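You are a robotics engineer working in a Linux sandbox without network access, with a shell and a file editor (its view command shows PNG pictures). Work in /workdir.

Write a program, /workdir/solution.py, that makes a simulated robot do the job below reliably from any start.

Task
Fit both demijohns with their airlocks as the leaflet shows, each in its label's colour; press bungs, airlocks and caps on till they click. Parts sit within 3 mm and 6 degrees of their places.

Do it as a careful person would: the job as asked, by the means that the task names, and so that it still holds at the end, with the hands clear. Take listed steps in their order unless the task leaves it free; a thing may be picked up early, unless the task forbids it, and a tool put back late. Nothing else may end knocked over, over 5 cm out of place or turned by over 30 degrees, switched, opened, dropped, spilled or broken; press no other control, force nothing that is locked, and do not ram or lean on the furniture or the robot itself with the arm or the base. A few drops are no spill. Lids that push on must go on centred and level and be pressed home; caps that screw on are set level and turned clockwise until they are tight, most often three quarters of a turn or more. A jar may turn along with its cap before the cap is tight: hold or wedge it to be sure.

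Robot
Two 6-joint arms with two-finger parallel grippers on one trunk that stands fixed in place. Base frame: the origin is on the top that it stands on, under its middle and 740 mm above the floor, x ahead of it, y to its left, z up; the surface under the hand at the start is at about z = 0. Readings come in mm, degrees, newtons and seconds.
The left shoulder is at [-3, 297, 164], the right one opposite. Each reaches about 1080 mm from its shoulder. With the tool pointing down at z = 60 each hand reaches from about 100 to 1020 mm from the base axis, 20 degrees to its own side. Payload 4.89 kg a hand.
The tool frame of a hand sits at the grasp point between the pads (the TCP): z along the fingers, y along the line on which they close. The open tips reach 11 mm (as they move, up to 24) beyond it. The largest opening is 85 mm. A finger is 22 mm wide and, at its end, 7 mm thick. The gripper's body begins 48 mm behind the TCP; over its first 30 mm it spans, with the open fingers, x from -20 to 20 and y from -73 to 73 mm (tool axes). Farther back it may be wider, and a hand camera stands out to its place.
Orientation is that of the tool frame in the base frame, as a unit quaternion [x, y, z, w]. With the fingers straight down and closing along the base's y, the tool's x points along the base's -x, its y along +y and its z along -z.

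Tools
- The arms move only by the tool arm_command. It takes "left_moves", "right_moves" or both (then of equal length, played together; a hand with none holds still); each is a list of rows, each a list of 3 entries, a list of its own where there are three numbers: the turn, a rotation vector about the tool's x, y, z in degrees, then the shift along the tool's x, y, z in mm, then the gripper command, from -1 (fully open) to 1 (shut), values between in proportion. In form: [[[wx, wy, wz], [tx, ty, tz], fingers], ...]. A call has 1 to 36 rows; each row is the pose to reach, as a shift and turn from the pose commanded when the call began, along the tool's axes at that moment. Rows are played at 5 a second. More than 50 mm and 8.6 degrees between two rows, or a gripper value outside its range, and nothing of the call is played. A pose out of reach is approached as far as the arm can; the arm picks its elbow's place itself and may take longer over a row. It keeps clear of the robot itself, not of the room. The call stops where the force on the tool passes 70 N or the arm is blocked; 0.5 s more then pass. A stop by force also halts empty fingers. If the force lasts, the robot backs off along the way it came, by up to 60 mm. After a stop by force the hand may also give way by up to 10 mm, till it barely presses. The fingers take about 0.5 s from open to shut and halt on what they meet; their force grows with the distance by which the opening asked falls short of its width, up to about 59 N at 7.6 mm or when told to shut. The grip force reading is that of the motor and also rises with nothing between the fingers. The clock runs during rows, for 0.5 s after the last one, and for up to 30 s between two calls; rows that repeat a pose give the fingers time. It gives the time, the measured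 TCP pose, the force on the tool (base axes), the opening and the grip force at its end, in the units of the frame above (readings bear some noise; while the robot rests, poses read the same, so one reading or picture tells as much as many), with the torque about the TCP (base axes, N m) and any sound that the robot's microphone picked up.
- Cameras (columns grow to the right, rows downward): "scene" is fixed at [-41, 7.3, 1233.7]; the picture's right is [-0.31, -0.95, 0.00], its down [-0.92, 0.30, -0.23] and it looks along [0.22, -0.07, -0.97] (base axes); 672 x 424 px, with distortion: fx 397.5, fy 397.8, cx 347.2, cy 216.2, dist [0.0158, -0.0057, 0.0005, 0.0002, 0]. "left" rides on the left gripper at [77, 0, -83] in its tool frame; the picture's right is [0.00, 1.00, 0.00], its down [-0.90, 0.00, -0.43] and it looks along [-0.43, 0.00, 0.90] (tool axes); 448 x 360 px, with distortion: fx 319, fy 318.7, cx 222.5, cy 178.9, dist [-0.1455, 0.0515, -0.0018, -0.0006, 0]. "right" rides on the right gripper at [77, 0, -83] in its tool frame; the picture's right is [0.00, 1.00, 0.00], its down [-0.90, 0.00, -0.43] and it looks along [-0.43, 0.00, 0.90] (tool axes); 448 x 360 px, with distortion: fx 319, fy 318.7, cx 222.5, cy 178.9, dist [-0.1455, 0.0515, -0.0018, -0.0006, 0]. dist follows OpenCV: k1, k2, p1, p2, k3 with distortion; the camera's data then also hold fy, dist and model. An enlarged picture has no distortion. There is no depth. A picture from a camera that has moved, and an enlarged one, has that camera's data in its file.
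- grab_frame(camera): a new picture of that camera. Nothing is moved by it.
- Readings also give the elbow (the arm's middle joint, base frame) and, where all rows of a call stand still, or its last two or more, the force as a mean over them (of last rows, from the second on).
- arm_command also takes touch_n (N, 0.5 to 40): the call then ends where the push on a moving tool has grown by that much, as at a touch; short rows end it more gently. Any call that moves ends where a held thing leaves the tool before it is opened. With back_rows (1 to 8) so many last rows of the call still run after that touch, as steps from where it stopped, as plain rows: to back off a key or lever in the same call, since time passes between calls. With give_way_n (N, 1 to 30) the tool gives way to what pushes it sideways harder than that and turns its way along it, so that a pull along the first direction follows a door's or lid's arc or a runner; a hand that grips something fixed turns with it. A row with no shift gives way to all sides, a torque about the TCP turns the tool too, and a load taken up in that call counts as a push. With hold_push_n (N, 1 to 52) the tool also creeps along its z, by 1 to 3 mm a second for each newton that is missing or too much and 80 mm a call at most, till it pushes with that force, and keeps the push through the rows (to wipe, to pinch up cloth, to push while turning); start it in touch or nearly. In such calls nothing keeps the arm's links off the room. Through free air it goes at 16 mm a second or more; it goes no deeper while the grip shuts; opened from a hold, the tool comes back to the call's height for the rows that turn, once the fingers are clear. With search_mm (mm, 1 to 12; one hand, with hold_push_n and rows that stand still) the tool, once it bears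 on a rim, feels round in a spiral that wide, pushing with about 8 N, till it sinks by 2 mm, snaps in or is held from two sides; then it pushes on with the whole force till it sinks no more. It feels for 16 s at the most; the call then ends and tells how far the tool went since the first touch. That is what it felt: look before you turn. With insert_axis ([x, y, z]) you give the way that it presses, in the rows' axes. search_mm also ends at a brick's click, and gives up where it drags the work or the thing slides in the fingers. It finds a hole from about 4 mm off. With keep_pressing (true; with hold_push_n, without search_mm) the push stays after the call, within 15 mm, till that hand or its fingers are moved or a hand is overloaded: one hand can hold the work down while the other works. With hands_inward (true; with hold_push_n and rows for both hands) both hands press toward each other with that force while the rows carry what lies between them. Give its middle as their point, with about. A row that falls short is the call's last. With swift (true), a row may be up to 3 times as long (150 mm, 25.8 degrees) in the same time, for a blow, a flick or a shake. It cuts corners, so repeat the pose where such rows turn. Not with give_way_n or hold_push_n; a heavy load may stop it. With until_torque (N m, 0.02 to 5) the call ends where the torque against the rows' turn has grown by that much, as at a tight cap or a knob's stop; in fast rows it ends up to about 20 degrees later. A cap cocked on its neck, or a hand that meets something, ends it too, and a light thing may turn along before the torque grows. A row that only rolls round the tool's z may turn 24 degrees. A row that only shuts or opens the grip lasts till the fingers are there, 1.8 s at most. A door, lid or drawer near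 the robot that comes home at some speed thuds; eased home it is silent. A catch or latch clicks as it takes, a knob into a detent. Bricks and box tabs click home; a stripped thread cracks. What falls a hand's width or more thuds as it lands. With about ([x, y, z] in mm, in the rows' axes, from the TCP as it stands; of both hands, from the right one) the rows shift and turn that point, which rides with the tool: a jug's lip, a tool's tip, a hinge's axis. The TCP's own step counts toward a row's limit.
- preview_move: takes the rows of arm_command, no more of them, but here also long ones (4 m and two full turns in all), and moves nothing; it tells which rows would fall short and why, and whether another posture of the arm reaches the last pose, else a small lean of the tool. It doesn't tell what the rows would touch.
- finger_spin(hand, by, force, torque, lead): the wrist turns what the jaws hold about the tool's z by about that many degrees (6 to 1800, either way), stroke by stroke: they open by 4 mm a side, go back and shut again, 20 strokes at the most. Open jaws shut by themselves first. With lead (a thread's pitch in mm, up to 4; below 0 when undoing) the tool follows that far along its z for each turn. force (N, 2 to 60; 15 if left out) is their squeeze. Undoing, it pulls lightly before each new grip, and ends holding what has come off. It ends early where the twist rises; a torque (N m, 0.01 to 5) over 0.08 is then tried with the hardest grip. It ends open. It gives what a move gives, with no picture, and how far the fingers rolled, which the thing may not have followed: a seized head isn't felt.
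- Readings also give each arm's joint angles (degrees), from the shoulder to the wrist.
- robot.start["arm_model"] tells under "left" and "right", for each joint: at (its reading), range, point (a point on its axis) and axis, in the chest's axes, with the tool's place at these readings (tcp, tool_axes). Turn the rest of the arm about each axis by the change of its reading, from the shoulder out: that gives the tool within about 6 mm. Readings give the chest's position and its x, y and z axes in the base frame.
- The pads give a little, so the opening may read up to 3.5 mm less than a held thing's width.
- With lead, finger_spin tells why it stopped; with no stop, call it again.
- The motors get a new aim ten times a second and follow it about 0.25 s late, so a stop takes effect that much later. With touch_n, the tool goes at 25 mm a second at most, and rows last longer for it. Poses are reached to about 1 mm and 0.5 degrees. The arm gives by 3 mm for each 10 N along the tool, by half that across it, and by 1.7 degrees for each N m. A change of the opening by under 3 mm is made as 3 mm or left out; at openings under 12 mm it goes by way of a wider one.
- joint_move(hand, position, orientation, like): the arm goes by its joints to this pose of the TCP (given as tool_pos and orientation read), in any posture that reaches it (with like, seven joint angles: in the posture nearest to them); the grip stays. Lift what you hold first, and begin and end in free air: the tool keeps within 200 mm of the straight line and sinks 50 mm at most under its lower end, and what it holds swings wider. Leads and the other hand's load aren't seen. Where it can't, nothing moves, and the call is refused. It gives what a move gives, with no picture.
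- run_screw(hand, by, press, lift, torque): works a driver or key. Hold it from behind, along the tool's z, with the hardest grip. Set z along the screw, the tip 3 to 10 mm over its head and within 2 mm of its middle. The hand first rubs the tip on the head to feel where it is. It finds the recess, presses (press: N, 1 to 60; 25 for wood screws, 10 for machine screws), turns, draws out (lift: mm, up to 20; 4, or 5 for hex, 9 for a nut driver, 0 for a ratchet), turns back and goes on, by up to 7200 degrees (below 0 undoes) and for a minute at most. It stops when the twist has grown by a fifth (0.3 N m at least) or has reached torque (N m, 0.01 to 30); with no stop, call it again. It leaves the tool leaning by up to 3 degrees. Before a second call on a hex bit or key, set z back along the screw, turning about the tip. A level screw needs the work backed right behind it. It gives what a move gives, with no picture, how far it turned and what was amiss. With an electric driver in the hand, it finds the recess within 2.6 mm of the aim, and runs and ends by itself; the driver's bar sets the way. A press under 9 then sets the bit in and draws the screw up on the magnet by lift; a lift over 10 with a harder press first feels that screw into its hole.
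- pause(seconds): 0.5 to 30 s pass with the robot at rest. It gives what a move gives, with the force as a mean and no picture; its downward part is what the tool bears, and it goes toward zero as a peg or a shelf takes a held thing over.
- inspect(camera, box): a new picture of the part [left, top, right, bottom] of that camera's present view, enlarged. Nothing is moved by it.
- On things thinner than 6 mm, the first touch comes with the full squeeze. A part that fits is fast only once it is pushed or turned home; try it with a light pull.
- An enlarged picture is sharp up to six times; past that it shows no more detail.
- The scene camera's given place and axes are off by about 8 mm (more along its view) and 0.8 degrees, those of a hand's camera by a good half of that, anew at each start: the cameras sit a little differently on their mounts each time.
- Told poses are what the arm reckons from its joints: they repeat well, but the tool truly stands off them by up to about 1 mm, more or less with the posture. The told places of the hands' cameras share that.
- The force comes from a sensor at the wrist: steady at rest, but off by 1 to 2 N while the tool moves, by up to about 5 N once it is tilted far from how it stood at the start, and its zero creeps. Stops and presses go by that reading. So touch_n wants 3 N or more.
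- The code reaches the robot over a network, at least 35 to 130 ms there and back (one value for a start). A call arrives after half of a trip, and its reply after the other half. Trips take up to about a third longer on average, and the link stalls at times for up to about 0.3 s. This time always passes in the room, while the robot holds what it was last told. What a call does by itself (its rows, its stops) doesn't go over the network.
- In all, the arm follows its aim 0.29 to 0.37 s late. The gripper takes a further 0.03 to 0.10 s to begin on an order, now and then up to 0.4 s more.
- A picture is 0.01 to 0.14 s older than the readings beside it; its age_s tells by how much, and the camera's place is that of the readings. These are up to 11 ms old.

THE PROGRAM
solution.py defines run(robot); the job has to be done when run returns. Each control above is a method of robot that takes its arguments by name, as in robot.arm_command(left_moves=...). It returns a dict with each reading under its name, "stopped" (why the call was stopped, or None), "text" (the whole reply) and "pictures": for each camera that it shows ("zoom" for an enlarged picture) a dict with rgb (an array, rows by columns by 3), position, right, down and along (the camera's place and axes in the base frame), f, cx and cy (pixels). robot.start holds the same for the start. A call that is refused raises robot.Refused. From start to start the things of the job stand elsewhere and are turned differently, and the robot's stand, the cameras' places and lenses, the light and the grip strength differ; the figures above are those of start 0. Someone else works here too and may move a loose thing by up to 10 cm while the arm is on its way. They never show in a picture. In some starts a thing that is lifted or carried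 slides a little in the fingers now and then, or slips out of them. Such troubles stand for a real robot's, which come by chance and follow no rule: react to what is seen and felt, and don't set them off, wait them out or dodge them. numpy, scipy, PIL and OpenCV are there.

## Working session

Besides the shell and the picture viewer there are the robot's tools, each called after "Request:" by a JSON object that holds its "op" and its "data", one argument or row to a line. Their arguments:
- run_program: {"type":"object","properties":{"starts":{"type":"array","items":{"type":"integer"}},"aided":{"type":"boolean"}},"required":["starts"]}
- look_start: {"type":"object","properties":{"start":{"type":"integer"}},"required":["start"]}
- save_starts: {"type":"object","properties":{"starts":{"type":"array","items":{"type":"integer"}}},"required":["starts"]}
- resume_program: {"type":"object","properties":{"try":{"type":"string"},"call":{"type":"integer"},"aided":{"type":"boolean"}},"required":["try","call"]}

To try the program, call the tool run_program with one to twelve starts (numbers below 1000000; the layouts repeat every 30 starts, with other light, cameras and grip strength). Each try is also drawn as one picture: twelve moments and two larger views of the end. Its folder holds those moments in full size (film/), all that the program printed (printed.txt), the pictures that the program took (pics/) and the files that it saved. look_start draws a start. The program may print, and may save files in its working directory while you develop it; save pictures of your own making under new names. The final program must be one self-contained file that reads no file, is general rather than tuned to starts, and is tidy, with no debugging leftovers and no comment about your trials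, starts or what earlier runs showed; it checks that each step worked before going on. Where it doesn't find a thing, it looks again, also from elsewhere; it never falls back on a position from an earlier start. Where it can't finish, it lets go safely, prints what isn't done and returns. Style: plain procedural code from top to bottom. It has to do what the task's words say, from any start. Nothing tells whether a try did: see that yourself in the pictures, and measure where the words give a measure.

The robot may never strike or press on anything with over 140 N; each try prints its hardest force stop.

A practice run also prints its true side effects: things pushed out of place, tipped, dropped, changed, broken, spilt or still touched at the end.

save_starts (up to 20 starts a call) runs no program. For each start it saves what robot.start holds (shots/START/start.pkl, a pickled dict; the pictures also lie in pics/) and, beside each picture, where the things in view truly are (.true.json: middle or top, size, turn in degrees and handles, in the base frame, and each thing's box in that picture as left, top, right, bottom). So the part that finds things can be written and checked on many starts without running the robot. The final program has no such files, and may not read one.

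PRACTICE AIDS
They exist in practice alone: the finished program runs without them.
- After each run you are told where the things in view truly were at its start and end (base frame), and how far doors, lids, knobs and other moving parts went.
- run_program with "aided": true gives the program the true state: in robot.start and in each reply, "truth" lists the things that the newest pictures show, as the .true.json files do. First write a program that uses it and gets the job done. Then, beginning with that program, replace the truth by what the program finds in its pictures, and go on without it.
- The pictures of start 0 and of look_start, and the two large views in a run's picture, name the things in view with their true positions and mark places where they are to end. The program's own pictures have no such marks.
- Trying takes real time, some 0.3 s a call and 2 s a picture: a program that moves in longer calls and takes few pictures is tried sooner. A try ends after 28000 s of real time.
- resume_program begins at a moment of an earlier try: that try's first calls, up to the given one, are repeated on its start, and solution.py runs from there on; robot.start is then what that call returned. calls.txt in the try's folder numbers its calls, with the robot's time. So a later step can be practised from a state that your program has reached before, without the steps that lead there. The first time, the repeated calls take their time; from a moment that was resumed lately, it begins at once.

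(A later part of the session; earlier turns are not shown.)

```bash
cd /workdir && ls -d runs/* 2>/dev/null | tail -8; ls | head -40; cat dev/mk.sh; cat dev/res1.py; cat dev/tail.py
```

```text
runs/052_start3017
runs/053_start3018
runs/053_start3019
runs/053_start3020
runs/053_start3021
runs/053_start3022
runs/053_start3023
runs/054_start3020
dev
kin0.py
mont.py
pics
runs
shots
solution.py
src
src_v1
src_v2
src_v3
start0
cd /workdir; cat src/p[0-9]*.py > solution.py; for f in "$@"; do cat dev/$f >> solution.py; done; python -c "import ast;ast.parse(open('/workdir/solution.py').read())"; wc -l solution.py

def _run(robot):
    robot.start["pictures"] = {h: robot.grab_frame(camera=h)["pictures"][h] for h in HANDS}
    job = new_job(robot)
    park(job)
    learn_bench(job); read_labels(job)
    job["fitted"] = {"red": ["bung", "airlock"], "green": ["bung"]}
    print(fit(job, "airlock", "green"))
    park(job)


# ================================================================ DEV ONLY
import pickle, time, traceback, functools
np.set_printoptions(precision=1, suppress=True, linewidth=200)
DEV = {"depth": 0, "truth": {}, "pics": [], "job": None, "events": []}

def _t(job): return f"[{job['reading']['clock']:6.1f}]" if job else ""
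_LOG = open("log.txt", "w")
def _say(*a): print(_t(DEV["job"]), " " * DEV["depth"], *a, file=_LOG, flush=True)
def _axis(p): return f"{p[:3,3]} tilt {angle_between(p[:3,2],UP):.0f} hd {np.degrees(np.arctan2(p[1,2],p[0,2])):.0f}"
def _truth(kind, colour, place, fresh=True):
    name = {"cup": "bubble cup", "cap": f"{colour} airlock cap"}.get(kind, f"{colour} {kind}")
    ts = [t for t in DEV.get("last", []) if t["name"] == name]
    if not ts: return "T?"
    t = min(ts, key=lambda t: np.linalg.norm(np.array(t["centre"]) - place))
    return f"err {place - np.array(t['centre'])} Ttilt {t['tilt']}"

_call = call
def call(job, name, **arguments):
    DEV["job"] = job; DEV["n"] = DEV.get("n", 0) + 1
    p0 = {h: np.array(job["reading"][h + "_tool_pos"]) for h in HANDS}
    reply = _call(job, name, **arguments)
    if "truth" in reply: DEV["last"] = reply["truth"]
    heard = [l for l in reply["text"].splitlines() if l.startswith(("heard", "felt", "search"))]
    st = reply.get("stopped")
    if (st and "as much as was asked" not in st and "search_mm" not in arguments) or heard: _say("!! call", DEV["n"], (st or "")[:110], heard)
    far = [l[55:] for l in reply["text"].splitlines() if "out of reach" in l]
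    if far: _say("!! FAR", DEV["n"], far)
    if "search_mm" in arguments:
        h = "left" if "left_moves" in arguments else "right"
        _say("SEARCH", np.array(reply[h + "_tool_pos"]) - p0[h], (st or "")[30:70])
    return reply

_take = take
def take(job, hand, box_px=None):
    p = _take(job, hand, box_px); p["n"] = DEV["n"]; p["truth"] = DEV.get("last"); p["ctx"] = list(DEV.get("stack", [])); DEV["pics"].append(p)
    for q in DEV["pics"][-30:-12]: q.pop("tints", None); q.pop("unhidden", None); q.pop("edges", None)
    return p

def _wrap(name, after=None, before=None):
    f = globals()[name]
    @functools.wraps(f)
    def g(*a, **k):
        if before: _say(name, ">", before(*a, **k))
        DEV["depth"] += 1; DEV.setdefault("stack", []).append(name); t0 = time.process_time()
        try: r = f(*a, **k)
        finally: DEV["depth"] -= 1; DEV["stack"].pop()
        if after:
            s = after(r, *a, **k)
            if s is not None: _say(name, s, f"#{DEV.get('n')} cpu {time.process_time()-t0:.1f}")
        return r
    globals()[name] = g

def _last_pic(**k): DEV["pics"][-1].update(k)
def _m(kind, colour, pose):
    g, a = match(DEV["pics"][-1:], kind, colour, pose); _last_pic(fit=(kind, colour, pose)); return f"m {g[0]/max(a[0],1):.2f}/{a[0]:.0f}"
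def _rec(r, job, pictures, place, tint):
    pictures[0]["rec"] = dict(ns=[p["n"] for p in pictures], place=place, tint=tint, parts=[dict(q) for q in job["parts"]], low=list(job["low"]), found=r and dict(r))
    if r is None: return f"NONE at {place} {tint} ({len(pictures)} pics)"
    g, a = match(pictures, r["kind"], r["colour"], r["pose"])
    for p in pictures: p["fit"] = (r["kind"], r["colour"], r["pose"])
    return f"{r['colour']} {r['kind']} {_axis(r['pose'])} m {np.round(g/a*100)} {_truth(r['kind'], r['colour'], r['pose'][:3,3])}"
def _grip(g): return None if g is None else f"{g[:3,3]} pitch {(180-np.degrees(np.arctan2(g[0,2],g[2,2]))+180)%360-180:.1f}"
_sih = seen_in_hand
def seen_in_hand(picture, part, grip):
    r = _sih(picture, part, grip); DEV["gain"] = r[1]; return r
def _slid(r, job, hold):
    hand, part = hold["hand"], hold["part"]
    if part["kind"] == "cup": return None
    pose = tool_pose(job, hand) @ hold["grip"]; _last_pic(fit=(part["kind"], part["colour"], pose))
    return f"{'SLID' if r else 'ok'} gain {DEV['gain']:.2f} {_grip(hold['grip'])} w {job['reading'][hand + '_grip_width']} tilt {angle_between(pose[:3,2],UP):.0f} {_truth(part['kind'], part['colour'], pose[:3,3])}"
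_wrap("learn_bench", lambda r, job: f"{r} necks {job.get('unlabelled')} low {[s['pose'][:2,3] for s in job['low']]} spots {len(job['spots'])}")
_wrap("calibrate", lambda r, *a: "NONE" if r is None else None)
_wrap("label_tints", lambda r, *a: f"{r}")
_wrap("read_labels", lambda r, job: f"{r} {job['necks']}")
_wrap("recognise", _rec)
_wrap("find_mouth", lambda r, job, part, p: f"{_axis(part['pose'])} {_truth(part['kind'], part['colour'], part['pose'][:3,3])} votes {np.round(DEV.pop('votes', []), 2).tolist()}")
_wrap("mouth_vote", lambda r, p, kind, pose: (DEV.setdefault("votes", []).append(r), p.update(fit=(kind, None, pose)), None)[2])
_wrap("search", lambda r, job, kind, colour, near: None if r else "NOT FOUND")
_wrap("note_loose_things", lambda r, job, p: f"spots {len(job['spots'])}")
_wrap("look_at", lambda r, job, place, *a, **k: f"NONE {place}" if r is None else None)
_wrap("travel", lambda r, job, hand, goal, load=None: None if r else f"FAILED {hand} {goal} from {joints_now(job, hand)}")
_wrap("circles_centre", lambda r, p, guess, i, o, **k: (p.setdefault("circles", []).append((r[0], i, o)), f"{r[0]} d {r[0]-guess} plain {r[1]:.2f} r{i}")[1])
_wrap("choose_plan", lambda r, job, part, seat: "NONE" if r is None else f"{r['hand']} w{r['rule']['width']} cost {r['cost']:.1f} direct {r['direct']} grip {_grip(r['grip'])} open {r['opening']} lean {angle_between(r['tool'][:3,2],-UP):.0f} park {r['other_joints'][0]}")
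_wrap("still_there", lambda r, job, hand, part: f"{r} {_axis(part['pose'])} {_m(part['kind'], part['colour'], part['pose'])} {_truth(part['kind'], part['colour'], part['pose'][:3,3])}")
_wrap("has_slid", _slid)
_wrap("set_fingers", lambda r, job, hand, o: f"GRIP {o} w {job['reading'][hand + '_grip_width']} gf {job['reading'][hand + '_finger_force']}" if DEV["stack"][-1:] == ["pick_up"] and job["reading"][hand + "_grip_width"] < 43 and o in (32, 29, 15, 35, 3, 31) else None)
_wrap("follow", lambda r, job, hand, path, **k: None if r else f"SHORT {tool_pose(job, hand)[:3,3] - path[-1][:3,3]} {job['reading'][hand + '_contact_force']}")
_wrap("pick_up", lambda r, *a: "NONE" if r is None else None)
_wrap("lower", lambda r, job, hand, tool, *a: f"above {r:.1f} w {job['reading'][hand + '_grip_width']} F {job['reading'][hand + '_contact_force']}")
_wrap("put_down", lambda r, *a: "done", lambda *a: "")
_wrap("set_on_seat", lambda r, job, hold, seat: "STILL HELD" if holding(job, hold) else None)
_wrap("press_home", lambda r, job, hand, kind, seat: f"{r}")
_wrap("cup_offset", lambda r, job, hand, neck: f"{r[1]} {_truth('cup', None, r[0] + 43 * UP + (0 if r[1] is None else r[1]))}")
_wrap("cap_offset", lambda r, *a: f"CAPLOOK {r}")
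_wrap("plan_push", lambda r, *a: "NONE" if r is None else f"PUSH {r[0]} park {r[1][0]} at {r[2][:3,3]} z {r[2][:3,2]} stroke {r[3]}")
_wrap("push_clear", lambda r, *a: f"PUSHED {r}")
_wrap("centre_cup", lambda r, *a: f"{r}")
_wrap("fit", lambda r, job, kind, colour: f"=== {colour} {kind} {r}", lambda job, kind, colour: f"{colour} {kind}")

def _verdict(robot, job):
    truth = robot.grab_frame(camera="scene").get("truth")
    if truth is None or not job["necks"]: return
    out = []
    for colour, neck in job["necks"].items():
        for kind in STEPS:
            name = {"cup": "bubble cup", "cap": f"{colour} airlock cap"}.get(kind, f"{colour} {kind}")
            true_neck = np.array([round((neck[0] - 20) / 50) * 50 + 20, round((neck[1] - 5) / 10) * 10 + 5, 198])
            ts = [(np.linalg.norm(np.array(t["centre"]) - true_neck - SEATS[kind] * UP), t["tilt"]) for t in truth if t["name"] == name]
            if not ts: out.append(f"{colour} {kind} unseen")
            elif min(ts)[0] > 2.9 or min(ts)[1] > 5: out.append(f"{colour} {kind} OFF {min(ts)[0]:.1f} tilt {min(ts)[1]}")
    _say("VERDICT", out or "all within")

_run = run
def run(robot):
    try: _run(robot)
    except Exception: traceback.print_exc(); print(traceback.format_exc())
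    finally:
        job = DEV["job"]
        _verdict(robot, job)
        for p in DEV["pics"]:
            p.pop("tints", None); p.pop("unhidden", None); p.pop("edges", None)
            if p["wood"] is None: p["wood"] = job["wood"][p["hand"]]; p["pose"] = p["told"] @ job["fix"][p["hand"]]
        pickle.dump({"pics": DEV["pics"], "job": {k: v for k, v in job.items() if k not in ("robot", "reading")}}, open("dump.pkl", "wb"))
        print("calls", DEV.get("n"), "pics", len(DEV["pics"]), "cpu", round(time.process_time()), "clock", job["reading"]["clock"], "MB", __import__("resource").getrusage(0).ru_maxrss // 1024)
```

```bash
cd /workdir && cat src/p8_grasp.py src/p7_search.py
```

```text
# ---------------------------------------------------------------- choosing a grip
# A grip is the part's pose in the tool frame: the fingers close across the part's axis. A grip's rule gives
# span: where along its axis the part is held; within: the stretch of that axis that the fingers keep to;
# hold: the length of contact that is wanted; pitch: the handiest angle between the fingers and the axis.
# An airlock that lies hard against something is fetched out by its stem, and a cup by its two ends.

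ANYWHERE = (-99, 99)
SEAT_RULES = {
    "bung": {"kind": "bung", "width": 42, "squeeze": 32, "span": (1, 14), "within": (2.5, 99), "hold": 11, "pitch": 0},
    "airlock": {"kind": "airlock", "width": 36, "squeeze": 29, "span": (3, 38), "within": (-2, 99), "hold": 20,
                "pitch": -45},
    "cup": {"kind": "cup", "width": 21, "squeeze": 15, "span": (-18, 17.5), "within": (4, 99), "hold": 6, "pitch": 0},
    "cap": {"kind": "cap", "width": 42, "squeeze": 35, "span": (-6, 5.5), "within": (-40, 99), "hold": 9, "pitch": 0},
}
STEM_RULE = {"kind": "airlock", "width": 10, "squeeze": 3, "span": (-35, -18), "within": (-99, -18.5), "hold": 12}
END_RULE = {"kind": "cup", "width": 36, "squeeze": 31}
END_GRIPS = [(np.array([make_pose(turn([side, 0, 0]), [0, 0, z]) for z in (15, 17, 19, 21)]),
              np.array([10, 12, 14, 18])) for side in (90, -90)]
SPARE_TILTS = {"bung": (0, 59, 90, 180), "airlock": (90, 120), "cup": (0, 90, 125), "cap": (0, 90, 180)}
LEAST_ROOM = -3
FINGERS_DOWN = np.diag([-1.0, 1, -1])
PARKS = np.array([PARKED, [60, -20, 45, 25, 90, 0], [-60, -20, 45, 25, 90, 0], [-100, -20, 45, 25, 90, 0]])
SPINS = np.array([make_pose(turn([0, 0, angle]), [0, 0, 0]) for angle in range(0, 360, 15)])


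def fingertips(width):
    """The corners of the fingers' ends in the tool frame."""
    return np.array([(x, y * (width / 2 + 7), tip_reach(width) - back)
                     for x in (-11, 11) for y in (-1, 1) for back in (0, 30)])


def grips_at(rule, pitch):
    """The sound grips at a pitch and their costs, the best first."""
    axes, tip = turn([0, 180 - pitch, 0]), tip_reach(rule["width"])
    origins = level_grid([-45, -25], [45.1, 65], 1.5, 0).reshape(-1, 3)[:, [0, 2, 1]]
    line = origins[:, None] + np.arange(*rule["span"], 0.5)[:, None] * axes[:, 2]
    contact = np.min([0.5 * ((np.abs(p[..., 0]) < 10.5) & (p[..., 2] < tip) & (p[..., 2] > tip - 30)).sum(1)
                      for p in (line - 1.5 * axes[:, 0], line, line + 1.5 * axes[:, 0])], 0)
    corners = fingertips(rule["width"]) @ axes[:, 2] - (origins @ axes[:, 2])[:, None]
    off_middle = np.abs(([0, 0, tip - 8] - origins) @ axes[:, 0])
    costs = 20 * np.maximum(1 - contact / rule["hold"], 0) + 0.25 * off_middle
    if rule is SEAT_RULES[rule["kind"]]:
        costs += ((0.6 if rule["kind"] == "cup" else 0.05) * (rule["span"][1] - corners.min(1))
                  + abs(pitch - rule["pitch"]) / 8 + 10 * (rule["kind"] == "airlock" and 0 < pitch < 75))
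    sound = np.flatnonzero((corners.min(1) >= rule["within"][0]) & (corners.max(1) <= rule["within"][1])
                           & (contact >= max(4, 0.4 * rule["hold"])))
    sound = sound[np.argsort(costs[sound])]
    return np.array([make_pose(axes, origin) for origin in origins[sound]]).reshape(-1, 4, 4), costs[sound]


def load_of(hold):
    """A held part as balls in the tool frame."""
    return np.array([[*apply(hold["grip"], [0, 0, z]), radius + 2] for radius, low, high in HULLS[hold["rule"]["kind"]]
                     for z in np.linspace(low + 4, high - 4, 3)])


def tools_round(pose, grip):
    """The tool poses, all round its axis, that hold a part at this pose."""
    return pose @ SPINS @ np.linalg.inv(grip)


def bench_path(tool):
    """From clear above the bench down to a tool pose on it."""
    return [shifted(tool, up * UP - back * tool[:3, 2]) for up, back in ((70, 45), (50, 22), (30, 0), (14, 0), (0, 0))]


def seat_path(tool):
    return [shifted(tool, up * UP) for up in (75, 50, 25, 12)]


def over_bench(tools, rule, gap):
    """Which tool poses point down enough, with their fingertips at least a gap above the bench."""
    tips = tools[..., 2, :3] @ fingertips(rule["width"]).T + tools[..., 2, 3:]
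    return (tips.min(-1) > gap) & (tools[..., 2, 2] < -0.4) & (np.abs(tools[..., 2, 1]) < 0.75)


def tightness(room):
    return 1.2 * np.maximum(12 - room, 0) + 6 * np.maximum(2 - room, 0)


def path_costs(job, hand, paths, opening, load, other_joints, least, slack=12):
    """A cost for each path of tool poses, the higher the less room it has; infinite under the least room."""
    if not len(paths):
        return np.zeros(0)
    joints = joints_for(hand, paths)
    check = checker(job, hand, opening, None, other_joints, -12, slack)
    room, own = (values.reshape(len(paths), -1).min(1) for values in check(joints))
    joints = joints.reshape(len(paths), -1, 6)
    costs = tightness(room) + 0.5 * np.maximum(15 - own, 0) + np.abs(joints[:, 0, 4] - 90) / 30
    costs[(room < least) | (own < 1) | (np.abs(np.diff(joints, axis=1)).max((1, 2)) > 25)] = np.inf
    usable = np.flatnonzero(np.isfinite(costs))
    if len(usable):
        costs[usable[checker(job, hand, opening, load, other_joints)(joints[usable, 0])[0] < 6]] = np.inf
    return costs


def seat_options(job, hold, seat):
    """The tool poses that bring a held part to its seat, with their costs."""
    tools, width = tools_round(seat, hold["grip"]), hold["rule"]["width"]
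    if hold["rule"]["kind"] == "cup":
        rim = seat[2, 3] - SEATS["cup"] + AIRLOCK_RIM
        tools[:, 2, 3] += rim - apply(tools[0], fingertips(width))[:, 2].min()
    paths = [seat_path(tool) for tool in tools]
    costs = path_costs(job, hold["hand"], paths, width + 12, load_of(hold), hold["other_joints"], 4, slack=32)
    return [(cost, tool) for cost, tool in zip(costs, tools) if np.isfinite(cost)]


def spare_place(job, hand):
    """An open place on the bench within easy reach of this hand."""
    places = level_grid([200, -480], [560, 481], 20, 10).reshape(-1, 3)
    room = np.min([solid_distance(solid, places) for solid in known_solids(job) + MAST], 0)
    handy = np.linalg.norm(places[:, :2] - [450, 300 if hand == "left" else -300], axis=1)
    return places[np.argmax(np.minimum(room, 110) - 0.12 * handy)]


def bench_options(job, hold, tools, toll):
    """Those of these tool poses on the bench that the loaded hand can get to, with their costs."""
    paths, width = [bench_path(tool) for tool in tools], hold["rule"]["width"]
    costs = path_costs(job, hold["hand"], paths, width + 12, load_of(hold), hold["other_joints"], 2)
    return [(cost + toll, tool) for cost, tool in zip(costs, tools) if np.isfinite(cost)]


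def spare_options(job, hold):
    """The tool poses that lay a held part down at a spare place so that it rests, with their costs."""
    place, rule, options = spare_place(job, hold["hand"]), hold["rule"], []
    for rank, tilt in enumerate(SPARE_TILTS[rule["kind"]]):
        tools = np.vstack([tools_round(resting(rule["kind"], place, tilt, heading), hold["grip"])
                           for heading in (range(0, 360, 30) if tilt % 180 else [0])])
        usable = over_bench(tools, rule, -1.5) & (np.abs(tools[:, 2, 1]) < 0.1)
        options += bench_options(job, hold, tools[usable], 15 * rank)
    return options


def upright_options(job, hold):
    """The tool poses, fingers down, that bring a part to a spare place however it is held, with their costs."""
    depth = max(outline_points(hold["rule"]["kind"], hold["grip"])[:, 2].max(), tip_reach(hold["rule"]["width"]))
    tool = make_pose(FINGERS_DOWN, spare_place(job, hold["hand"]) * [1, 1, 0] + depth * UP)
    return bench_options(job, hold, tool @ SPINS, 0)


def hand_room(tools, opening, solids):
    """The room that the front of the hand has at each of these tool poses."""
    balls = hand_balls(opening)
    points = balls[:, :3] @ tools[:, :3, :3].transpose(0, 2, 1) + tools[:, None, :3, 3]
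    room = points[..., 2].min(1) + 8
    for solid in solids:
        near = np.linalg.norm(points - solid["pose"][:3, 3], axis=2) < np.linalg.norm(solid["half"]) + balls[:, 3] + 12
        gaps = np.full(near.shape, 12.0)
        gaps[near] = solid_distance(solid, points[near]) - np.broadcast_to(balls[:, 3], near.shape)[near]
        room = np.minimum(room, gaps.min(1))
    return room


def ways_to_take(job, pose, rule):
    """Ways for a hand to take a part at this pose, whatever its arm has to do, the best first."""
    solids, ways = known_solids(job) + MAST, []
    for grips, costs in END_GRIPS if rule is END_RULE else [grips_at(rule, pitch) for pitch in range(-165, 181, 15)]:
        all_tools = pose @ SPINS[:, None] @ np.linalg.inv(grips)
        for tools, usable in zip(all_tools, over_bench(all_tools, rule, 1.5)):
            best, way, rows = np.inf, None, np.flatnonzero(usable)
            for some, (spare, toll) in itertools.product((rows[:6], rows[6::2]), ((20, 0), (10, 4), (5, 8))):
                if len(some) and costs[some[0]] + toll < best:
                    room = hand_room(tools[some], rule["width"] + spare, solids)
                    total = np.where(room > LEAST_ROOM, costs[some] + toll + tightness(room), np.inf)
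                    if total.min() < best:
                        best, k = total.min(), some[np.argmin(total)]
                        way = {"rule": rule, "grip": grips[k], "tool": tools[k], "opening": rule["width"] + spare,
                               "cost": costs[k] + toll}
            if way is not None:
                awkward = 6 * (1 + way["tool"][2, 2]) + 25 * abs(way["tool"][2, 1])
                ways.append((best + awkward, dict(way, cost=way["cost"] + awkward)))
    return [way for _, way in sorted(ways, key=lambda entry: entry[0])]


def failure_toll(plan, failed):
    """What a plan costs the more for being like one that has failed."""
    distance, angle = apart(plan["tool"], failed["tool"])
    return (30 * (plan["hand"] == failed["hand"] and distance < 15 and angle < 25)
            + 15 * (plan["rule"] == failed["rule"] and distance < 40))


def plan_pick(job, ways, goal_options, other_joints, limit):
    """The best of these ways with a hand that can also take the part on to a goal; None if all cost over the limit."""
    best, goals = None, {}
    for way, hand in itertools.product(ways, HANDS):
        plan, tool = dict(way, hand=hand, other_joints=other_joints), way["tool"]
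        plan["cost"] += sum(failure_toll(plan, failed) for failed in job["failed"])
        plan["cost"] += joint_cost(joints_for(hand, tool)[0], joints_now(job, hand)) / 100
        if plan["cost"] < limit:
            plan["cost"] += path_costs(job, hand, [bench_path(tool)], way["opening"], load_of(way), other_joints,
                                       LEAST_ROOM)[0]
        if plan["cost"] < limit:
            key = hand, way["grip"].tobytes()
            if key not in goals:
                goals[key] = min([cost for cost, _ in goal_options(plan)], default=np.inf)
            plan["cost"] += goals[key]
        if plan["cost"] < limit:
            best, limit = plan, plan["cost"]
    return best


def choose_plan(job, part, seat):
    """How to take a part: straight to its seat if that goes well, else to lay it down better first; or None."""
    rule, best, limit = SEAT_RULES[part["kind"]], None, np.inf
    for rule in [rule, dict(rule, within=ANYWHERE)] + [r for r in (STEM_RULE, END_RULE) if r["kind"] == part["kind"]]:
        direct = rule is SEAT_RULES[part["kind"]]
        ways = ways_to_take(job, part["pose"], rule) if limit > 40 else []
        goal_options = partial(seat_options, job, seat=seat) if direct else partial(spare_options, job)
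        for park in PARKS:
            toll = 30 * (not direct) + 8 * (park[0] != PARKED[0])
            plan = plan_pick(job, ways, goal_options, park, limit - toll)
            if plan is not None:
                best, limit = dict(plan, direct=direct), plan["cost"] + toll
            if limit < 35:
                break
    return best


# ---------------------------------------------------------------- making room for a grip

HEMMED_IN = 50
ARM_FEET = [drum(make_pose(np.eye(3), ARM_FOOT * [1, side, 0]), 74, 0, ARM_FOOT[2]) for side in (1, -1)]
PUSH_AXES = np.array([turn(lean) @ turn([0, 0, roll]) @ FINGERS_DOWN
                      for lean in [0 * UP, *20 * ring(8), *40 * ring(8)] for roll in range(0, 360, 90)])


def push_strokes(job, part):
    """Strokes through a part or along its side that bring it into more room, the best first: (cost, start, stroke)."""
    centre, axis, outline = part["pose"][:3, 3], part["pose"][:3, 2], outline_points(part["kind"], part["pose"])
    solids, lengths, strokes = known_solids(job) + MAST + ARM_FEET, np.arange(0, 151, 10), []
    for way in ring(24):
        moved = outline + 3 * UP + lengths[:, None, None] * way
        gaps = np.min([solid_distance(solid, moved).min(1) for solid in solids], 0)
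        rolling = abs(np.cross(way, axis)[2])
        astray = np.linalg.norm(centre + lengths[:, None] * way - [350, 0, 0], axis=1)
        costs = 0.12 * lengths + 0.05 * astray + 15 * rolling - np.minimum(gaps, 50)
        costs[(np.minimum.accumulate(gaps) < min(gaps[0], 0) - 3) | (gaps < gaps[0] + 12)] = np.inf
        start = centre - (((centre - outline) @ way).max() + 20) * way
        start[2] = max(outline[:, 2].min(), 0) + 4
        if np.isfinite(costs.min()):
            stroke = (lengths[np.argmin(costs)] + 12) * way
            strokes += [(costs.min() + 1.5 * abs(aside), start + aside * np.cross(UP, way), stroke)
                        for aside in HULLS[part["kind"]][-1][0] * np.array([0, 0.5, -0.5, 1, -1])]
    return sorted(strokes, key=lambda stroke: stroke[0])


def plan_push(job, part):
    """How the shut fingertips best push a part into more room: (hand, other_joints, tool pose, stroke), or None."""
    best, limit = None, np.inf
    for park, (cost, start, stroke), hand in itertools.product(PARKS, push_strokes(job, part), HANDS):
        cost += 8 * (park[0] != PARKED[0])
        if cost < limit:
            tools = np.array([make_pose(axes, start - axes @ [0, 0, tip_reach(0)])
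                              for axes in turn([0, 0, heading_of(stroke)]) @ PUSH_AXES])
            tools[:, 2, 3] += start[2] - (tools[:, 2, :3] @ fingertips(0).T + tools[:, 2, 3:]).min(1)
            tools = tools[hand_room(tools, 0, part_solids(part["kind"], part["pose"])) > 2]
            paths = [bench_path(tool) + [shifted(tool, share * stroke) for share in (0.25, 0.5, 0.75)]
                     + bench_path(shifted(tool, stroke))[::-1] for tool in tools]
            costs = cost + path_costs(job, hand, paths, 0, None, park, 1) + 30 * (1 + tools[:, 2, 2])
            if costs.min(initial=np.inf) < limit:
                best, limit = (hand, park, tools[np.argmin(costs)], stroke), costs.min()
    return best


# ---------------------------------------------------------------- finding things
< truncated lines 268-274 >
... = 70.0, 61.0
TOP_CIRCLES = {None: (0, 15, 22.5), "bung": (14, 19, 22), "airlock": (70, 15, 19), "cup": (70, 15, 19)}


def seat_pose(neck, kind):
    return make_pose(np.eye(3), neck + SEATS[kind] * UP)


def part_solids(kind, pose):
    return [drum(pose, *hull) for hull in HULLS[kind]]


def standing_solids(job):
    fitted = [solid for colour, neck in job["necks"].items() for kind in job["fitted"][colour]
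              for solid in part_solids(kind, seat_pose(neck, kind))]
    return job["tall"] + fitted


def known_solids(job):
    loose = [solid for part in job["parts"] for solid in part_solids(part["kind"], part["pose"])]
    wall = box(make_pose(np.eye(3), [job["wall"] + 500, 0, 0]), [500, 2000, 2000])
    return standing_solids(job) + job["low"] + loose + [wall]


def eyes_round(place, distance, elevations, headings=range(0, 360, 30)):
    return np.array([place + turn([0, 0, heading]) @ turn([0, -elevation, 0]) @ [distance, 0, 0]
                     for elevation in elevations for heading in headings])


def blocked_share(eye, place, solids, rods):
    """The share of the lines of sight to a place that run through solids or rods."""
    ends = place + np.vstack([18 * ring(8), [[0, 0, 0]] * 2])
    lines = (eye + np.linspace(0.08, 0.95, 40)[:, None, None] * (ends - eye)).reshape(-1, 3)
    gaps = [solid_distance(solid, lines) for solid in solids]
    gaps += [rod_distance(a, b, lines[None])[0] - radius for a, b, radius in rods]
    return (np.min(gaps, 0).reshape(40, -1).min(0) < 0).mean()


def look_at(job, place, eyes, size, hands=HANDS, dislike=0.0):
    """An enlarged picture of a place from one of the eyes, or None if none of them can be reached."""
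    solids, options = standing_solids(job) + job["low"] + MAST, []
    rolls = [make_pose(turn([0, 0, roll]), [0, 0, 0]) for roll in range(0, 360, 30)]
    for hand in hands:
        other = other_hand(hand)
        blocked = np.array([blocked_share(eye, place, solids, arm_rods(other, PARKED)) for eye in eyes])
        to_tool = np.linalg.inv(job["mount"][hand] @ job["fix"][hand])
        joints = joints_for(hand, [pose_along(eye, place - eye) @ roll @ to_tool for eye in eyes for roll in rolls])
        room, own = checker(job, hand, 85, other_joints=PARKED, floor=60)(joints)
        costs = (joint_cost(joints, joints_now(job, hand)) + joint_cost(joints_now(job, other), PARKED)
                 + np.repeat(500 * blocked + dislike, len(rolls)) + job["rng"].uniform(0, 15, len(joints)))
        usable = (room > 20) & (own > 8) & np.repeat(blocked < 0.55, len(rolls))
        options += [(costs[k], hand, joints[k], eyes[k // len(rolls)]) for k in np.flatnonzero(usable)]
    options = [(hand, joints) for _, hand, joints, eye in sorted(options, key=lambda option: option[0])[:40]
               if blocked_share(eye, place, [], skeleton(hand, joints)[1].values()) == 0]
    for hand, joints in options[::3][:4]:
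        job["opening"][hand] = 85
        if reach(job, hand, joints):
            return zoom_on(job, hand, place, size)
    return None


def survey(job, hand, spread):
    """Pictures of the bench from above; spread varies the places that they are taken from."""
    pictures = []
    job["opening"][hand] = 85
    for joints in SURVEY:
        choices = joints + spread * job["rng"].normal(0, [1, 1, 1, 1, 1, 5], (30, 6))
        room, own = checker(job, hand, 85, other_joints=PARKED)(choices)
        if reach(job, hand, choices[np.argmax(np.minimum(np.minimum(room, own), 15))]):
            pictures.append(take(job, hand))
    return pictures


def learn_bench(job):
    """Calibrates both hand cameras and finds the board, the easel and the blocks; False without the board."""
    pictures = {hand: [] for hand in HANDS}
    for spread in (0, 6, 9):
        fixes = []
        for hand in HANDS:
            pictures[hand] += survey(job, hand, spread)
            if not pictures[hand]:
                return False
            fixes.append(calibrate(pictures[hand]))
            job["fix"][hand] = np.eye(4) if fixes[-1] is None else fixes[-1]
            job["wood"][hand] = np.median([colour_ratios(p["rgb"])[:200] for p in pictures[hand]], axis=(0, 1, 2))
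        views = [dict(p, pose=p["told"] @ job["fix"][h], wood=job["wood"][h]) for h in HANDS for p in pictures[h]]
        board_score, board = find_board(views)
        easel_score, easel = find_easel(views)
        if board_score > 0.5 and easel_score > 0.25 and all(fix is not None for fix in fixes):
            break
    if board_score < 0.5:
        return False
    job["unlabelled"] = [apply(board, [0, side * NECK_SPACING / 2, NECK_TOP]) for side in (1, -1)]
    job["glass"] = [solid for neck in job["unlabelled"] for solid in demijohn_solids(neck)]
    job["tall"] = job["glass"] + easel_solids(easel) + [box(shifted(board, 40 * UP), [22, 30, 40])]
    job["board"] = box(shifted(board, BOARD_HALF[2] * UP), BOARD_HALF)
    note_loose_things(job, views)
    return True


def note_loose_things(job, pictures):
    job["low"] = [job["board"]]
    for block in BLOCKS:
        score, pose = find_block(pictures, block)
        if score > 0.35:
            job["low"].append(box(shifted(pose, block["half"][2] * UP), block["half"]))
    job["spots"] = sightings(pictures, standing_solids(job))


def read_labels(job):
    """Tells the demijohns apart by the colours of their labels; False if they can't be read."""
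    areas = np.zeros((2, 2))
    for heading in (180, 130, 230, 70, 290, 0):
        for k, neck in enumerate(job["unlabelled"]):
            place = neck * [1, 1, 0] + turn([0, 0, heading]) @ [68, 0, 70]
            picture = look_at(job, place, eyes_round(place, 280, (45, 55), heading + np.array([-25, 0, 25])), 150)
            if picture is not None:
                areas[k] += label_tints(picture, neck)
        straight, crossed = areas[0, 0] + areas[1, 1], areas[0, 1] + areas[1, 0]
        if max(straight, crossed) > 3 * min(straight, crossed) + 150:
            job["necks"] = dict(zip(COLOURS, job["unlabelled"][::1 if straight > crossed else -1]))
            return True
    return False


def look_down(job, place, hands):
    return look_at(job, place, np.array([place + height * UP for height in (190, 220, 260)]), 70, hands, [0, 30, 60])


def measure_neck(job, colour, hand):
    """The neck's place as this arm finds it, from straight above; None if it doesn't show."""
    rise, inner, outer = TOP_CIRCLES[([None] + job["fitted"][colour])[-1]]
    for _ in range(3):
        if (colour, hand) in job["measured"]:
            break
        top = job["necks"][colour] + rise * UP
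        picture = look_down(job, top, [hand])
        if picture is not None:
            middle, plainness = circles_centre(picture, top, inner, outer)
            if plainness > 0.12:
                job["necks"][colour] = middle - rise * UP
                if np.linalg.norm(middle - top) < 3:
                    job["measured"][colour, hand] = middle - rise * UP
    return job["measured"].get((colour, hand))


def settle(pictures, kind, colour, guess):
    """The best pose near a guess, as it rests unless it fits clearly better when free: (score, edge share, pose)."""
    level = refine(pictures, kind, colour, guess, np.eye(3)[:2], UP)
    gains, areas = match(pictures, kind, colour, level)
    if kind == "cup":
        share, pose = fit_edges(pictures, kind, level, 3 * np.eye(3)[:2], 6 * UP)
        return 2.2 * gains.sum() * share ** 2, share, pose
    free = refine(pictures, kind, colour, level, np.eye(3), level[:3, :2].T)
    oddness = angle_between(free[:3, 2], level[:3, 2]) / 40 + abs(free[2, 3] - level[2, 3]) / 12
    toll = (0.015 if kind == "airlock" else 0.025 + 0.12 * min(oddness, 1)) * areas.sum()
    gain, pose = max((gains.sum(), level), (match(pictures, kind, colour, free)[0].sum() - toll, free),
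                     key=lambda option: option[0])
    share, _ = fit_edges(pictures, kind, pose, 3 * np.eye(3)[:2], 6 * UP)
    return gain * np.sqrt(share), share, pose


def is_elsewhere(job, kind, colour, place):
    """Whether the only part of this kind and colour is known to be far from a place."""
    return colour is not None and (kind in job["fitted"][colour] or any(
        np.linalg.norm(part["pose"][:3, 3] - place) > 130 for part in known_parts(job, kind, colour)))


def recognise(job, pictures, place, tint):
    """The part that the pictures show at a place, or None."""
    for picture in pictures:
        plain = np.uint8(tint != "white") * (tints(picture)[tint] > 0.9)
        in_front = cv2.dilate(cv2.morphologyEx(plain, cv2.MORPH_OPEN, disc(21)), disc(9)) > 0
        unhidden(picture)[hidden_mask(picture, job["glass"]) | hidden_mask(picture, job["tall"]) & ~in_front] = 0
        for part in job["parts"]:
            unhidden(picture)[np.maximum(*draw_part(picture, part["kind"], part["pose"])) > 0] = 0
    levels = [0.0] + [2 * solid["half"][2] for solid in job["low"] if solid_distance(solid, place * [1, 1, 0]) < 15]
    shifts = np.vstack([level_grid([-42, -42], [43, 43], 1.5, z).reshape(-1, 3) for z in levels])
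    kinds = ([("cup", None)] + [("airlock", colour) for colour in COLOURS] if tint == "white"
             else [(kind, tint) for kind in ("bung", "airlock", "cap")])
    options = []
    for kind, colour in kinds:
        astray = np.maximum(np.linalg.norm(shifts[:, :2], axis=1) - (30 if kind == "airlock" else 12), 0)
        guesses = [max((best_shift(pictures, kind, colour, resting(kind, place, tilt, heading), shifts, 15 * astray)
                        for heading in (range(0, 360, 20) if tilt % 180 else [0])), key=lambda guess: guess[0])
                   for tilt in REST_TILTS[kind]]
        options += [(score, kind, colour, pose) for score, pose in guesses]
    options = [(*settle(pictures, kind, colour, pose), kind, colour)
               for _, kind, colour, pose in sorted(options, key=lambda option: -option[0])[:4]]
    _, share, pose, kind, colour = max(
        options, key=lambda option: option[0] * (0.75 if is_elsewhere(job, *option[3:], place) else 1))
    gains, areas = match(pictures, kind, colour, pose)
    need = 0.15 if share > 0.5 else 0.4
    shows = gains.sum() > max(need * areas.sum(), 120) and (gains > (need - 0.25) * areas - 40).all()
    if shows and share > (0.27 if kind == "cup" else 0.22):
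        return {"kind": kind, "colour": colour, "pose": pose}
    return None


def find_mouth(job, part, pictures):
    """Tells the open end of a cup or cap from its closed one, and turns its pose over if they were mixed up."""
    kind, pose = part["kind"], part["pose"]
    for end in (1, -1) if abs(pose[2, 2]) < 0.5 else ():
        eyes = eyes_round(pose[:3, 3], 250, (40, 55), heading_of(end * pose[:3, 2]) + np.array([-25, 0, 25]))
        pictures = pictures + [look_at(job, pose[:3, 3], eyes, 150)]
    if sum(mouth_vote(picture, kind, pose) for picture in pictures if picture is not None) < 0:
        part["pose"] = pose @ np.diag([1, -1, -1, 1])


def two_views(job, place):
    """Two close pictures of a place from different sides; fewer if it is hemmed in."""
    eyes = np.vstack([eyes_round(place, 260, (50, 65, 80)), eyes_round(place, 380, (35, 55))])
    dislike, pictures = np.repeat([0.0, 70, 140, 350, 300], 12), []
    for _ in range(2):
        picture = look_at(job, place, eyes, 150, dislike=dislike)
        if picture is None:
            break
        pictures.append(picture)
        between_views = np.array([angle_between(eye - place, picture["pose"][:3, 3] - place) for eye in eyes])
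        eyes, dislike = eyes[between_views > 22], (dislike + 6 * np.maximum(55 - between_views, 0))[between_views > 22]
    return pictures


def examine(job, spot):
    """Looks closely at a spot, and lists the part that is there."""
    pictures = two_views(job, spot["place"])
    part = recognise(job, pictures, spot["place"], spot["colour"]) if pictures else None
    job["spots"] = [other for other in job["spots"]
                    if other is not spot and not (part is None and same_spot(other, spot))]
    if part is None:
        job["barren"].append(spot)
    else:
        alike = known_parts(job, part["kind"], part["colour"])
        for old in alike[:-1] if part["kind"] == "cup" else alike:
            forget(job, old)
        if part["kind"] in ("cup", "cap"):
            find_mouth(job, part, pictures)
        job["parts"].append(part)
        job["wall"] = max(job["wall"], outline_points(part["kind"], part["pose"])[:, 0].max())


def same_spot(a, b):
    return a["colour"] == b["colour"] and np.linalg.norm(a["place"] - b["place"]) < 18


def known_parts(job, kind, colour):
    return [part for part in job["parts"] if part["kind"] == kind and part["colour"] in (colour, None)]


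def forget(job, part):
    job["parts"] = [other for other in job["parts"] if other is not part]


def examine_spots(job, wanted, limit):
    """Goes through the likeliest spots that no known part accounts for, till the wanted (kind, colour) are known."""
    for _ in range(limit):
        missing = [(kind, colour) for kind, colour in wanted
                   if len(known_parts(job, kind, colour)) < (wanted.count((kind, colour)) if colour is None else 1)]
        colours = {colour for _, colour in missing} | {"white" for kind, _ in missing if kind in ("airlock", "cup")}
        known = [solid for part in job["parts"] for solid in part_solids(part["kind"], part["pose"])]
        spots = [spot for spot in job["spots"] if spot["colour"] in colours
                 and all(solid_distance(solid, spot["place"]) > 10 for solid in known)]
        if not spots:
            return
        in_vain = np.array([sum(same_spot(spot, other) for other in job["barren"]) for spot in spots])
        examine(job, spots[np.argmin(np.arange(len(spots)) + 20 * in_vain)])


def named(kind, colour):
    """A part's kind and its own colour; the cups have none."""
    return kind, None if kind == "cup" else colour


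def search(job, kind, colour, near):
    """The known parts of a kind; while there is none, looks round a place if one is given, then all over the bench."""
    if near is not None and not known_parts(job, kind, colour):
        place, pictures = np.array([near[0], near[1], 20.0]), []
        eyes = eyes_round(place, 430, (60, 75, 88))
        for _ in range(2):
            picture = look_at(job, place, eyes, 1000)
            if picture is not None:
                pictures.append(picture)
                eyes = eyes[np.linalg.norm(eyes - picture["pose"][:3, 3], axis=1) > 170]
        job["spots"] = sightings(pictures, standing_solids(job))
        examine_spots(job, [named(kind, colour)], 2)
    for spread in (0, 6, 9, 12):
        if not known_parts(job, kind, colour):
            note_loose_things(job, [picture for hand in HANDS for picture in survey(job, hand, spread)])
            examine_spots(job, [named(kind, colour)], 5)
    return known_parts(job, kind, colour)
```

```bash
cd /workdir && sed -n 232,256p runs/053_start3020/calls.txt | cut -c1-330; cat runs/053_start3020/printed.txt | tail; ls runs/053_start3020 runs/054_start3020; grep -n "def circles_centre" -A28 src/*.py; grep -n "^HULLS" -B12 -A25 src/p5_parts.py
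```

```text
232 556.4 s inspect
233 559.1 s arm_command
234 559.2 s inspect
235 562.8 s arm_command
236 562.9 s inspect
237 564.0 s arm_command
238 566.4 s arm_command
239 569.5 s arm_command
240 574.5 s arm_command
241 576.0 s arm_command
242 577.9 s arm_command
243 579.8 s arm_command
244 582.5 s arm_command
245 584.1 s arm_command
246 586.0 s arm_command
247 588.0 s arm_command
248 589.8 s arm_command
249 591.7 s arm_command
250 594.3 s arm_command
251 596.0 s arm_command
252 604.0 s arm_command
253 606.5 s arm_command
254 606.5 s grab_frame
255 610.5 s arm_command
256 610.6 s grab_frame
Not done: cap on the red demijohn
runs/053_start3020:
calls.txt
film
film.png
pics
printed.txt
solution.py

runs/054_start3020:
calls.txt
film
film.png
pics
printed.txt
solution.py
src/p6_bench.py:134:def circles_centre(picture, guess, inner, outer, within=9):
src/p6_bench.py-135-    """The spot near a guess, seen from above, round which edges run in circles of these radii; and how plainly."""
src/p6_bench.py-136-    grey = cv2.GaussianBlur(np.log(picture["rgb"].sum(2, dtype=np.float32) + 24), (0, 0), 1.0)
src/p6_bench.py-137-    slope = np.dstack([cv2.Sobel(grey, cv2.CV_32F, 1, 0), cv2.Sobel(grey, cv2.CV_32F, 0, 1)])
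src/p6_bench.py-138-    slope /= np.sqrt((slope ** 2).sum(2, keepdims=True) + 0.1 ** 2)
src/p6_bench.py-139-    rim = project(picture, guess + ring(72)) - project(picture, guess)
src/p6_bench.py-140-    for reach, step in ((within, 0.4), (0.6, 0.1)):
src/p6_bench.py-141-        middles = guess + level_grid([-reach] * 2, [reach + 0.01] * 2, step, 0).reshape(-1, 3)
src/p6_bench.py-142-        pixels = project(picture, middles)[:, None, None] + np.arange(inner, outer, step + 0.1)[:, None, None] * rim
src/p6_bench.py-143-        outward = (np.nan_to_num(sample(slope, pixels)) * unit(rim)).sum(-1)
src/p6_bench.py-144-        scores = (outward.mean(2) ** 2).mean(1)
src/p6_bench.py-145-        guess = middles[np.argmax(scores)]
src/p6_bench.py-146-    return guess, scores.max()
src/p6_bench.py-147-
src/p6_bench.py-148-
src/p6_bench.py-149-def label_tints(picture, neck):
src/p6_bench.py-150-    """How much strong red and green, in mm2, the near side of a demijohn shows."""
src/p6_bench.py-151-    outward = ring(180)
src/p6_bench.py-152-    outward = outward[outward @ unit((picture["pose"][:3, 3] - neck) * [1, 1, 0]) > 0.35]
src/p6_bench.py-153-    points = neck * [1, 1, 0] + 60.5 * outward[:, None] + np.arange(40, 105)[:, None] * UP
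src/p6_bench.py-154-    ratios = sample(colour_ratios(picture["rgb"]) - picture["wood"], project(picture, points))
src/p6_bench.py-155-    warm, yellow, _ = np.moveaxis(ratios, -1, 0)
src/p6_bench.py-156-    return 2.1 * np.array([((warm > 0.85) & (yellow > -0.4)).sum(), ((warm < -0.55) & (yellow > -0.2)).sum()])
3-# ---------------------------------------------------------------- seeing the parts
4-# A part's z is its axis, pointing up once it is fitted. Its shape is a stack of (look, rings of (z, radius)).
5-
6-COLOURS = ("red", "green")
7-SHAPES = {
8-    "bung": [("hole", [(-15.1, 5)]), ("solid", [(-15, 10.5), (-9, 12), (1, 12)]),
9-             ("solid", [(1, 21), (14, 21), (15, 20)]), ("hole", [(15.1, 5)])],
10-    "airlock": [("solid", [(-39, 3.8), (-35, 4.8), (-17, 4.8)]), ("solid", [(-17, 11), (-9, 11)]),
11-                ("clear", [(-9, 18), (-8, 18)]), ("solid", [(-8, 18.2), (1, 18.2)]), ("clear", [(1, 18), (39, 18)])],
12-    "cup": [("clear", [(-18, 10.5), (17, 10.5)]), ("white", [(17, 10.5), (18, 9.7)])],
13-    "cap": [("solid", [(-6, 21), (5, 21), (6, 20)])],
14-}
15:HULLS = {"bung": [(12.5, -15, 1), (21, 1, 15)], "airlock": [(5, -39, -17), (11, -17, -9), (18, -9, 39)],
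16-         "cup": [(10.5, -18, 18)], "cap": [(21, -6, 6)]}
17-REST_TILTS = {"bung": (0, 59, 90, 120, 180), "airlock": (0, 60, 90, 120, 180), "cup": (0, 90), "cap": (0, 90)}
18-RIM = ring(28)
19-
20-
21-def colour_ratios(rgb):
22-    logs = np.log(cv2.GaussianBlur(rgb.astype(np.float32), (0, 0), 0.7) + 8)
23-    return np.dstack([logs[..., 0] - logs[..., 1], logs[..., 1] - logs[..., 2], logs[..., 1]])
24-
25-
26-def tints(picture):
27-    """How red, green and white each pixel is, from 0 to 1, against the bench's wood."""
28-    if "tints" not in picture:
29-        warm, yellow, light = np.moveaxis(colour_ratios(picture["rgb"]) - picture["wood"], -1, 0)
30-        excess = np.exp(light) * (np.exp(warm) - 1)
31-        red = np.minimum((warm - 1.1 * yellow - 0.36) / 0.2, (excess - 0.07 * (light < 0)) / 0.06)
32-        green = np.minimum((0.62 * yellow - warm - 0.34) / 0.2, (-warm - 0.16) / 0.1)
33-        white = np.min([(-0.55 * warm - 0.83 * yellow - 0.14) / 0.32, (light + 1.0) / 0.5, -red, -green], 0)
34-        picture["tints"] = {name: np.clip(value + 0.5, 0, 1).astype(np.float32)
35-                            for name, value in (("red", red), ("green", green), ("white", white))}
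36-    return picture["tints"]
37-
38-
39-def unhidden(picture):
40-    """1 for the pixels where a part may show, 0 for the others."""
```

```bash
cd /workdir && cat src/p3_move.py
```

```text
# ---------------------------------------------------------------- moving

ABOVE_PARTS = 40.0


def call(job, name, **arguments):
    reply = getattr(job["robot"], name)(**arguments)
    if "left_tool_pos" in reply:
        job["reading"] = reply
    heard = " ".join(line for line in reply["text"].splitlines() if line.startswith("heard"))
    job["clicked"] |= "snap" in heard or "click" in heard
    return reply


def tool_pose(job, hand):
    reading = job["reading"]
    return make_pose(Rotation.from_quat(reading[hand + "_orientation"]).as_matrix(), reading[hand + "_tool_pos"])


def joints_now(job, hand):
    return np.delete(np.array(job["reading"][hand + "_joint angles"], float), 2)


def other_hand(hand):
    return HANDS[hand == "left"]


def rows_for(job, hand, poses):
    back = np.linalg.inv(tool_pose(job, hand))
    fingers = float(np.clip(1 - job["opening"][hand] / 42.5, -1, 1))
    return [[turn_of((back @ pose)[:3, :3]).tolist(), (back @ pose)[:3, 3].tolist(), fingers] for pose in poses]


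def play(job, hand, poses, **options):
    """Moves the hand through poses; False if a call was refused or cut short."""
    calls = -(-len(poses) // 36)
    for chunk in np.array_split(np.array(poses), calls):
        try:
            if call(job, "arm_command", **{hand + "_moves": rows_for(job, hand, chunk)}, **options)["stopped"]:
                return False
        except job["robot"].Refused:
            return False
    return True


def lost_hold(job):
    """Whether the last call was cut short because the hand came away from a thing that it touched."""
    return "left the tool" in (job["reading"].get("stopped") or "")


def straight(start, goal, step):
    distance, angle = apart(start, goal)
    count = int(max(distance / step, angle / 6)) + 1
    return [between(start, goal, (k + 1) / count) for k in range(count)]


def glide(job, hand, goal, step=25, **options):
    """A straight move; True if the hand got there."""
    done = play(job, hand, straight(tool_pose(job, hand), goal, step) + [goal], **options)
    distance, angle = apart(tool_pose(job, hand), goal)
    return done and distance < 4 and angle < 2


def set_fingers(job, hand, opening):
    job["opening"][hand] = opening
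    for _ in range(3):
        if play(job, hand, [tool_pose(job, hand)] * 3):
            return


def way_poses(hand, way):
    """Tool poses along a way, spaced to fit the rows and easing in and out of its corners."""
    poses = []
    for a, b in zip(way, way[1:]):
        line = joint_line(a, b, 0.5)
        tools = skeleton(hand, line)[0]
        steps = [max(d / 42, t / 7.4, np.abs(line[1] - line[0]).max() / 10)
                 for d, t in map(apart, tools, tools[1:])]
        length = np.r_[0, np.cumsum(steps)]
        marks = np.linspace(0, length[-1], int(length[-1]) + 2)
        marks = np.r_[marks[1] / 3, marks[1:-1], length[-1] - marks[1] / 3, length[-1]]
        shares = np.interp(marks, length, np.linspace(0, 1, len(line)))
        poses += list(skeleton(hand, a + shares[:, None] * (b - a))[0])
    return poses + poses[-1:]


def checker(job, hand, opening, load=None, other_joints=None, floor=ABOVE_PARTS, slack=8):
    """The clearance of joint rows of one arm, as a function, for the room as it is known now."""
    other = other_hand(hand)
    rods = arm_rods(other, joints_now(job, other) if other_joints is None else other_joints)
    solids = known_solids(job)
    return lambda joints: clearance(hand, joints, solids, rods, opening, load, floor, slack)


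def stands_at(job, hand, joints):
    distance, angle = apart(tool_pose(job, hand), skeleton(hand, joints)[0][0])
    return distance < 5 and angle < 2


def travel(job, hand, goal, load=None):
    """Takes the arm to these joint angles by a clear way; True if it got there."""
    for own_margin in (3, 12, 24):
        if stands_at(job, hand, goal):
            break
        opening = max(job["opening"][hand], job["reading"][hand + "_grip_width"])
        start = joints_for(hand, tool_pose(job, hand))[0]
        check = checker(job, hand, opening, load)
        way = find_way(hand, start, goal, check, load is not None, own_margin, job["trail"][hand][-8:], job["rng"])
        if way is None:
            break
        job["trail"][hand] += way[1:]
        if not play(job, hand, way_poses(hand, way)) and (load is not None or not lost_hold(job)):
            break
    return stands_at(job, hand, goal)


def reach(job, hand, goal, other_joints=PARKED):
    """Takes the other arm out of the way, to other_joints, and this one to goal."""
    if not travel(job, other_hand(hand), other_joints):
        if not (travel(job, hand, PARKED) and travel(job, other_hand(hand), other_joints)):
            return False
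    return travel(job, hand, goal)
```

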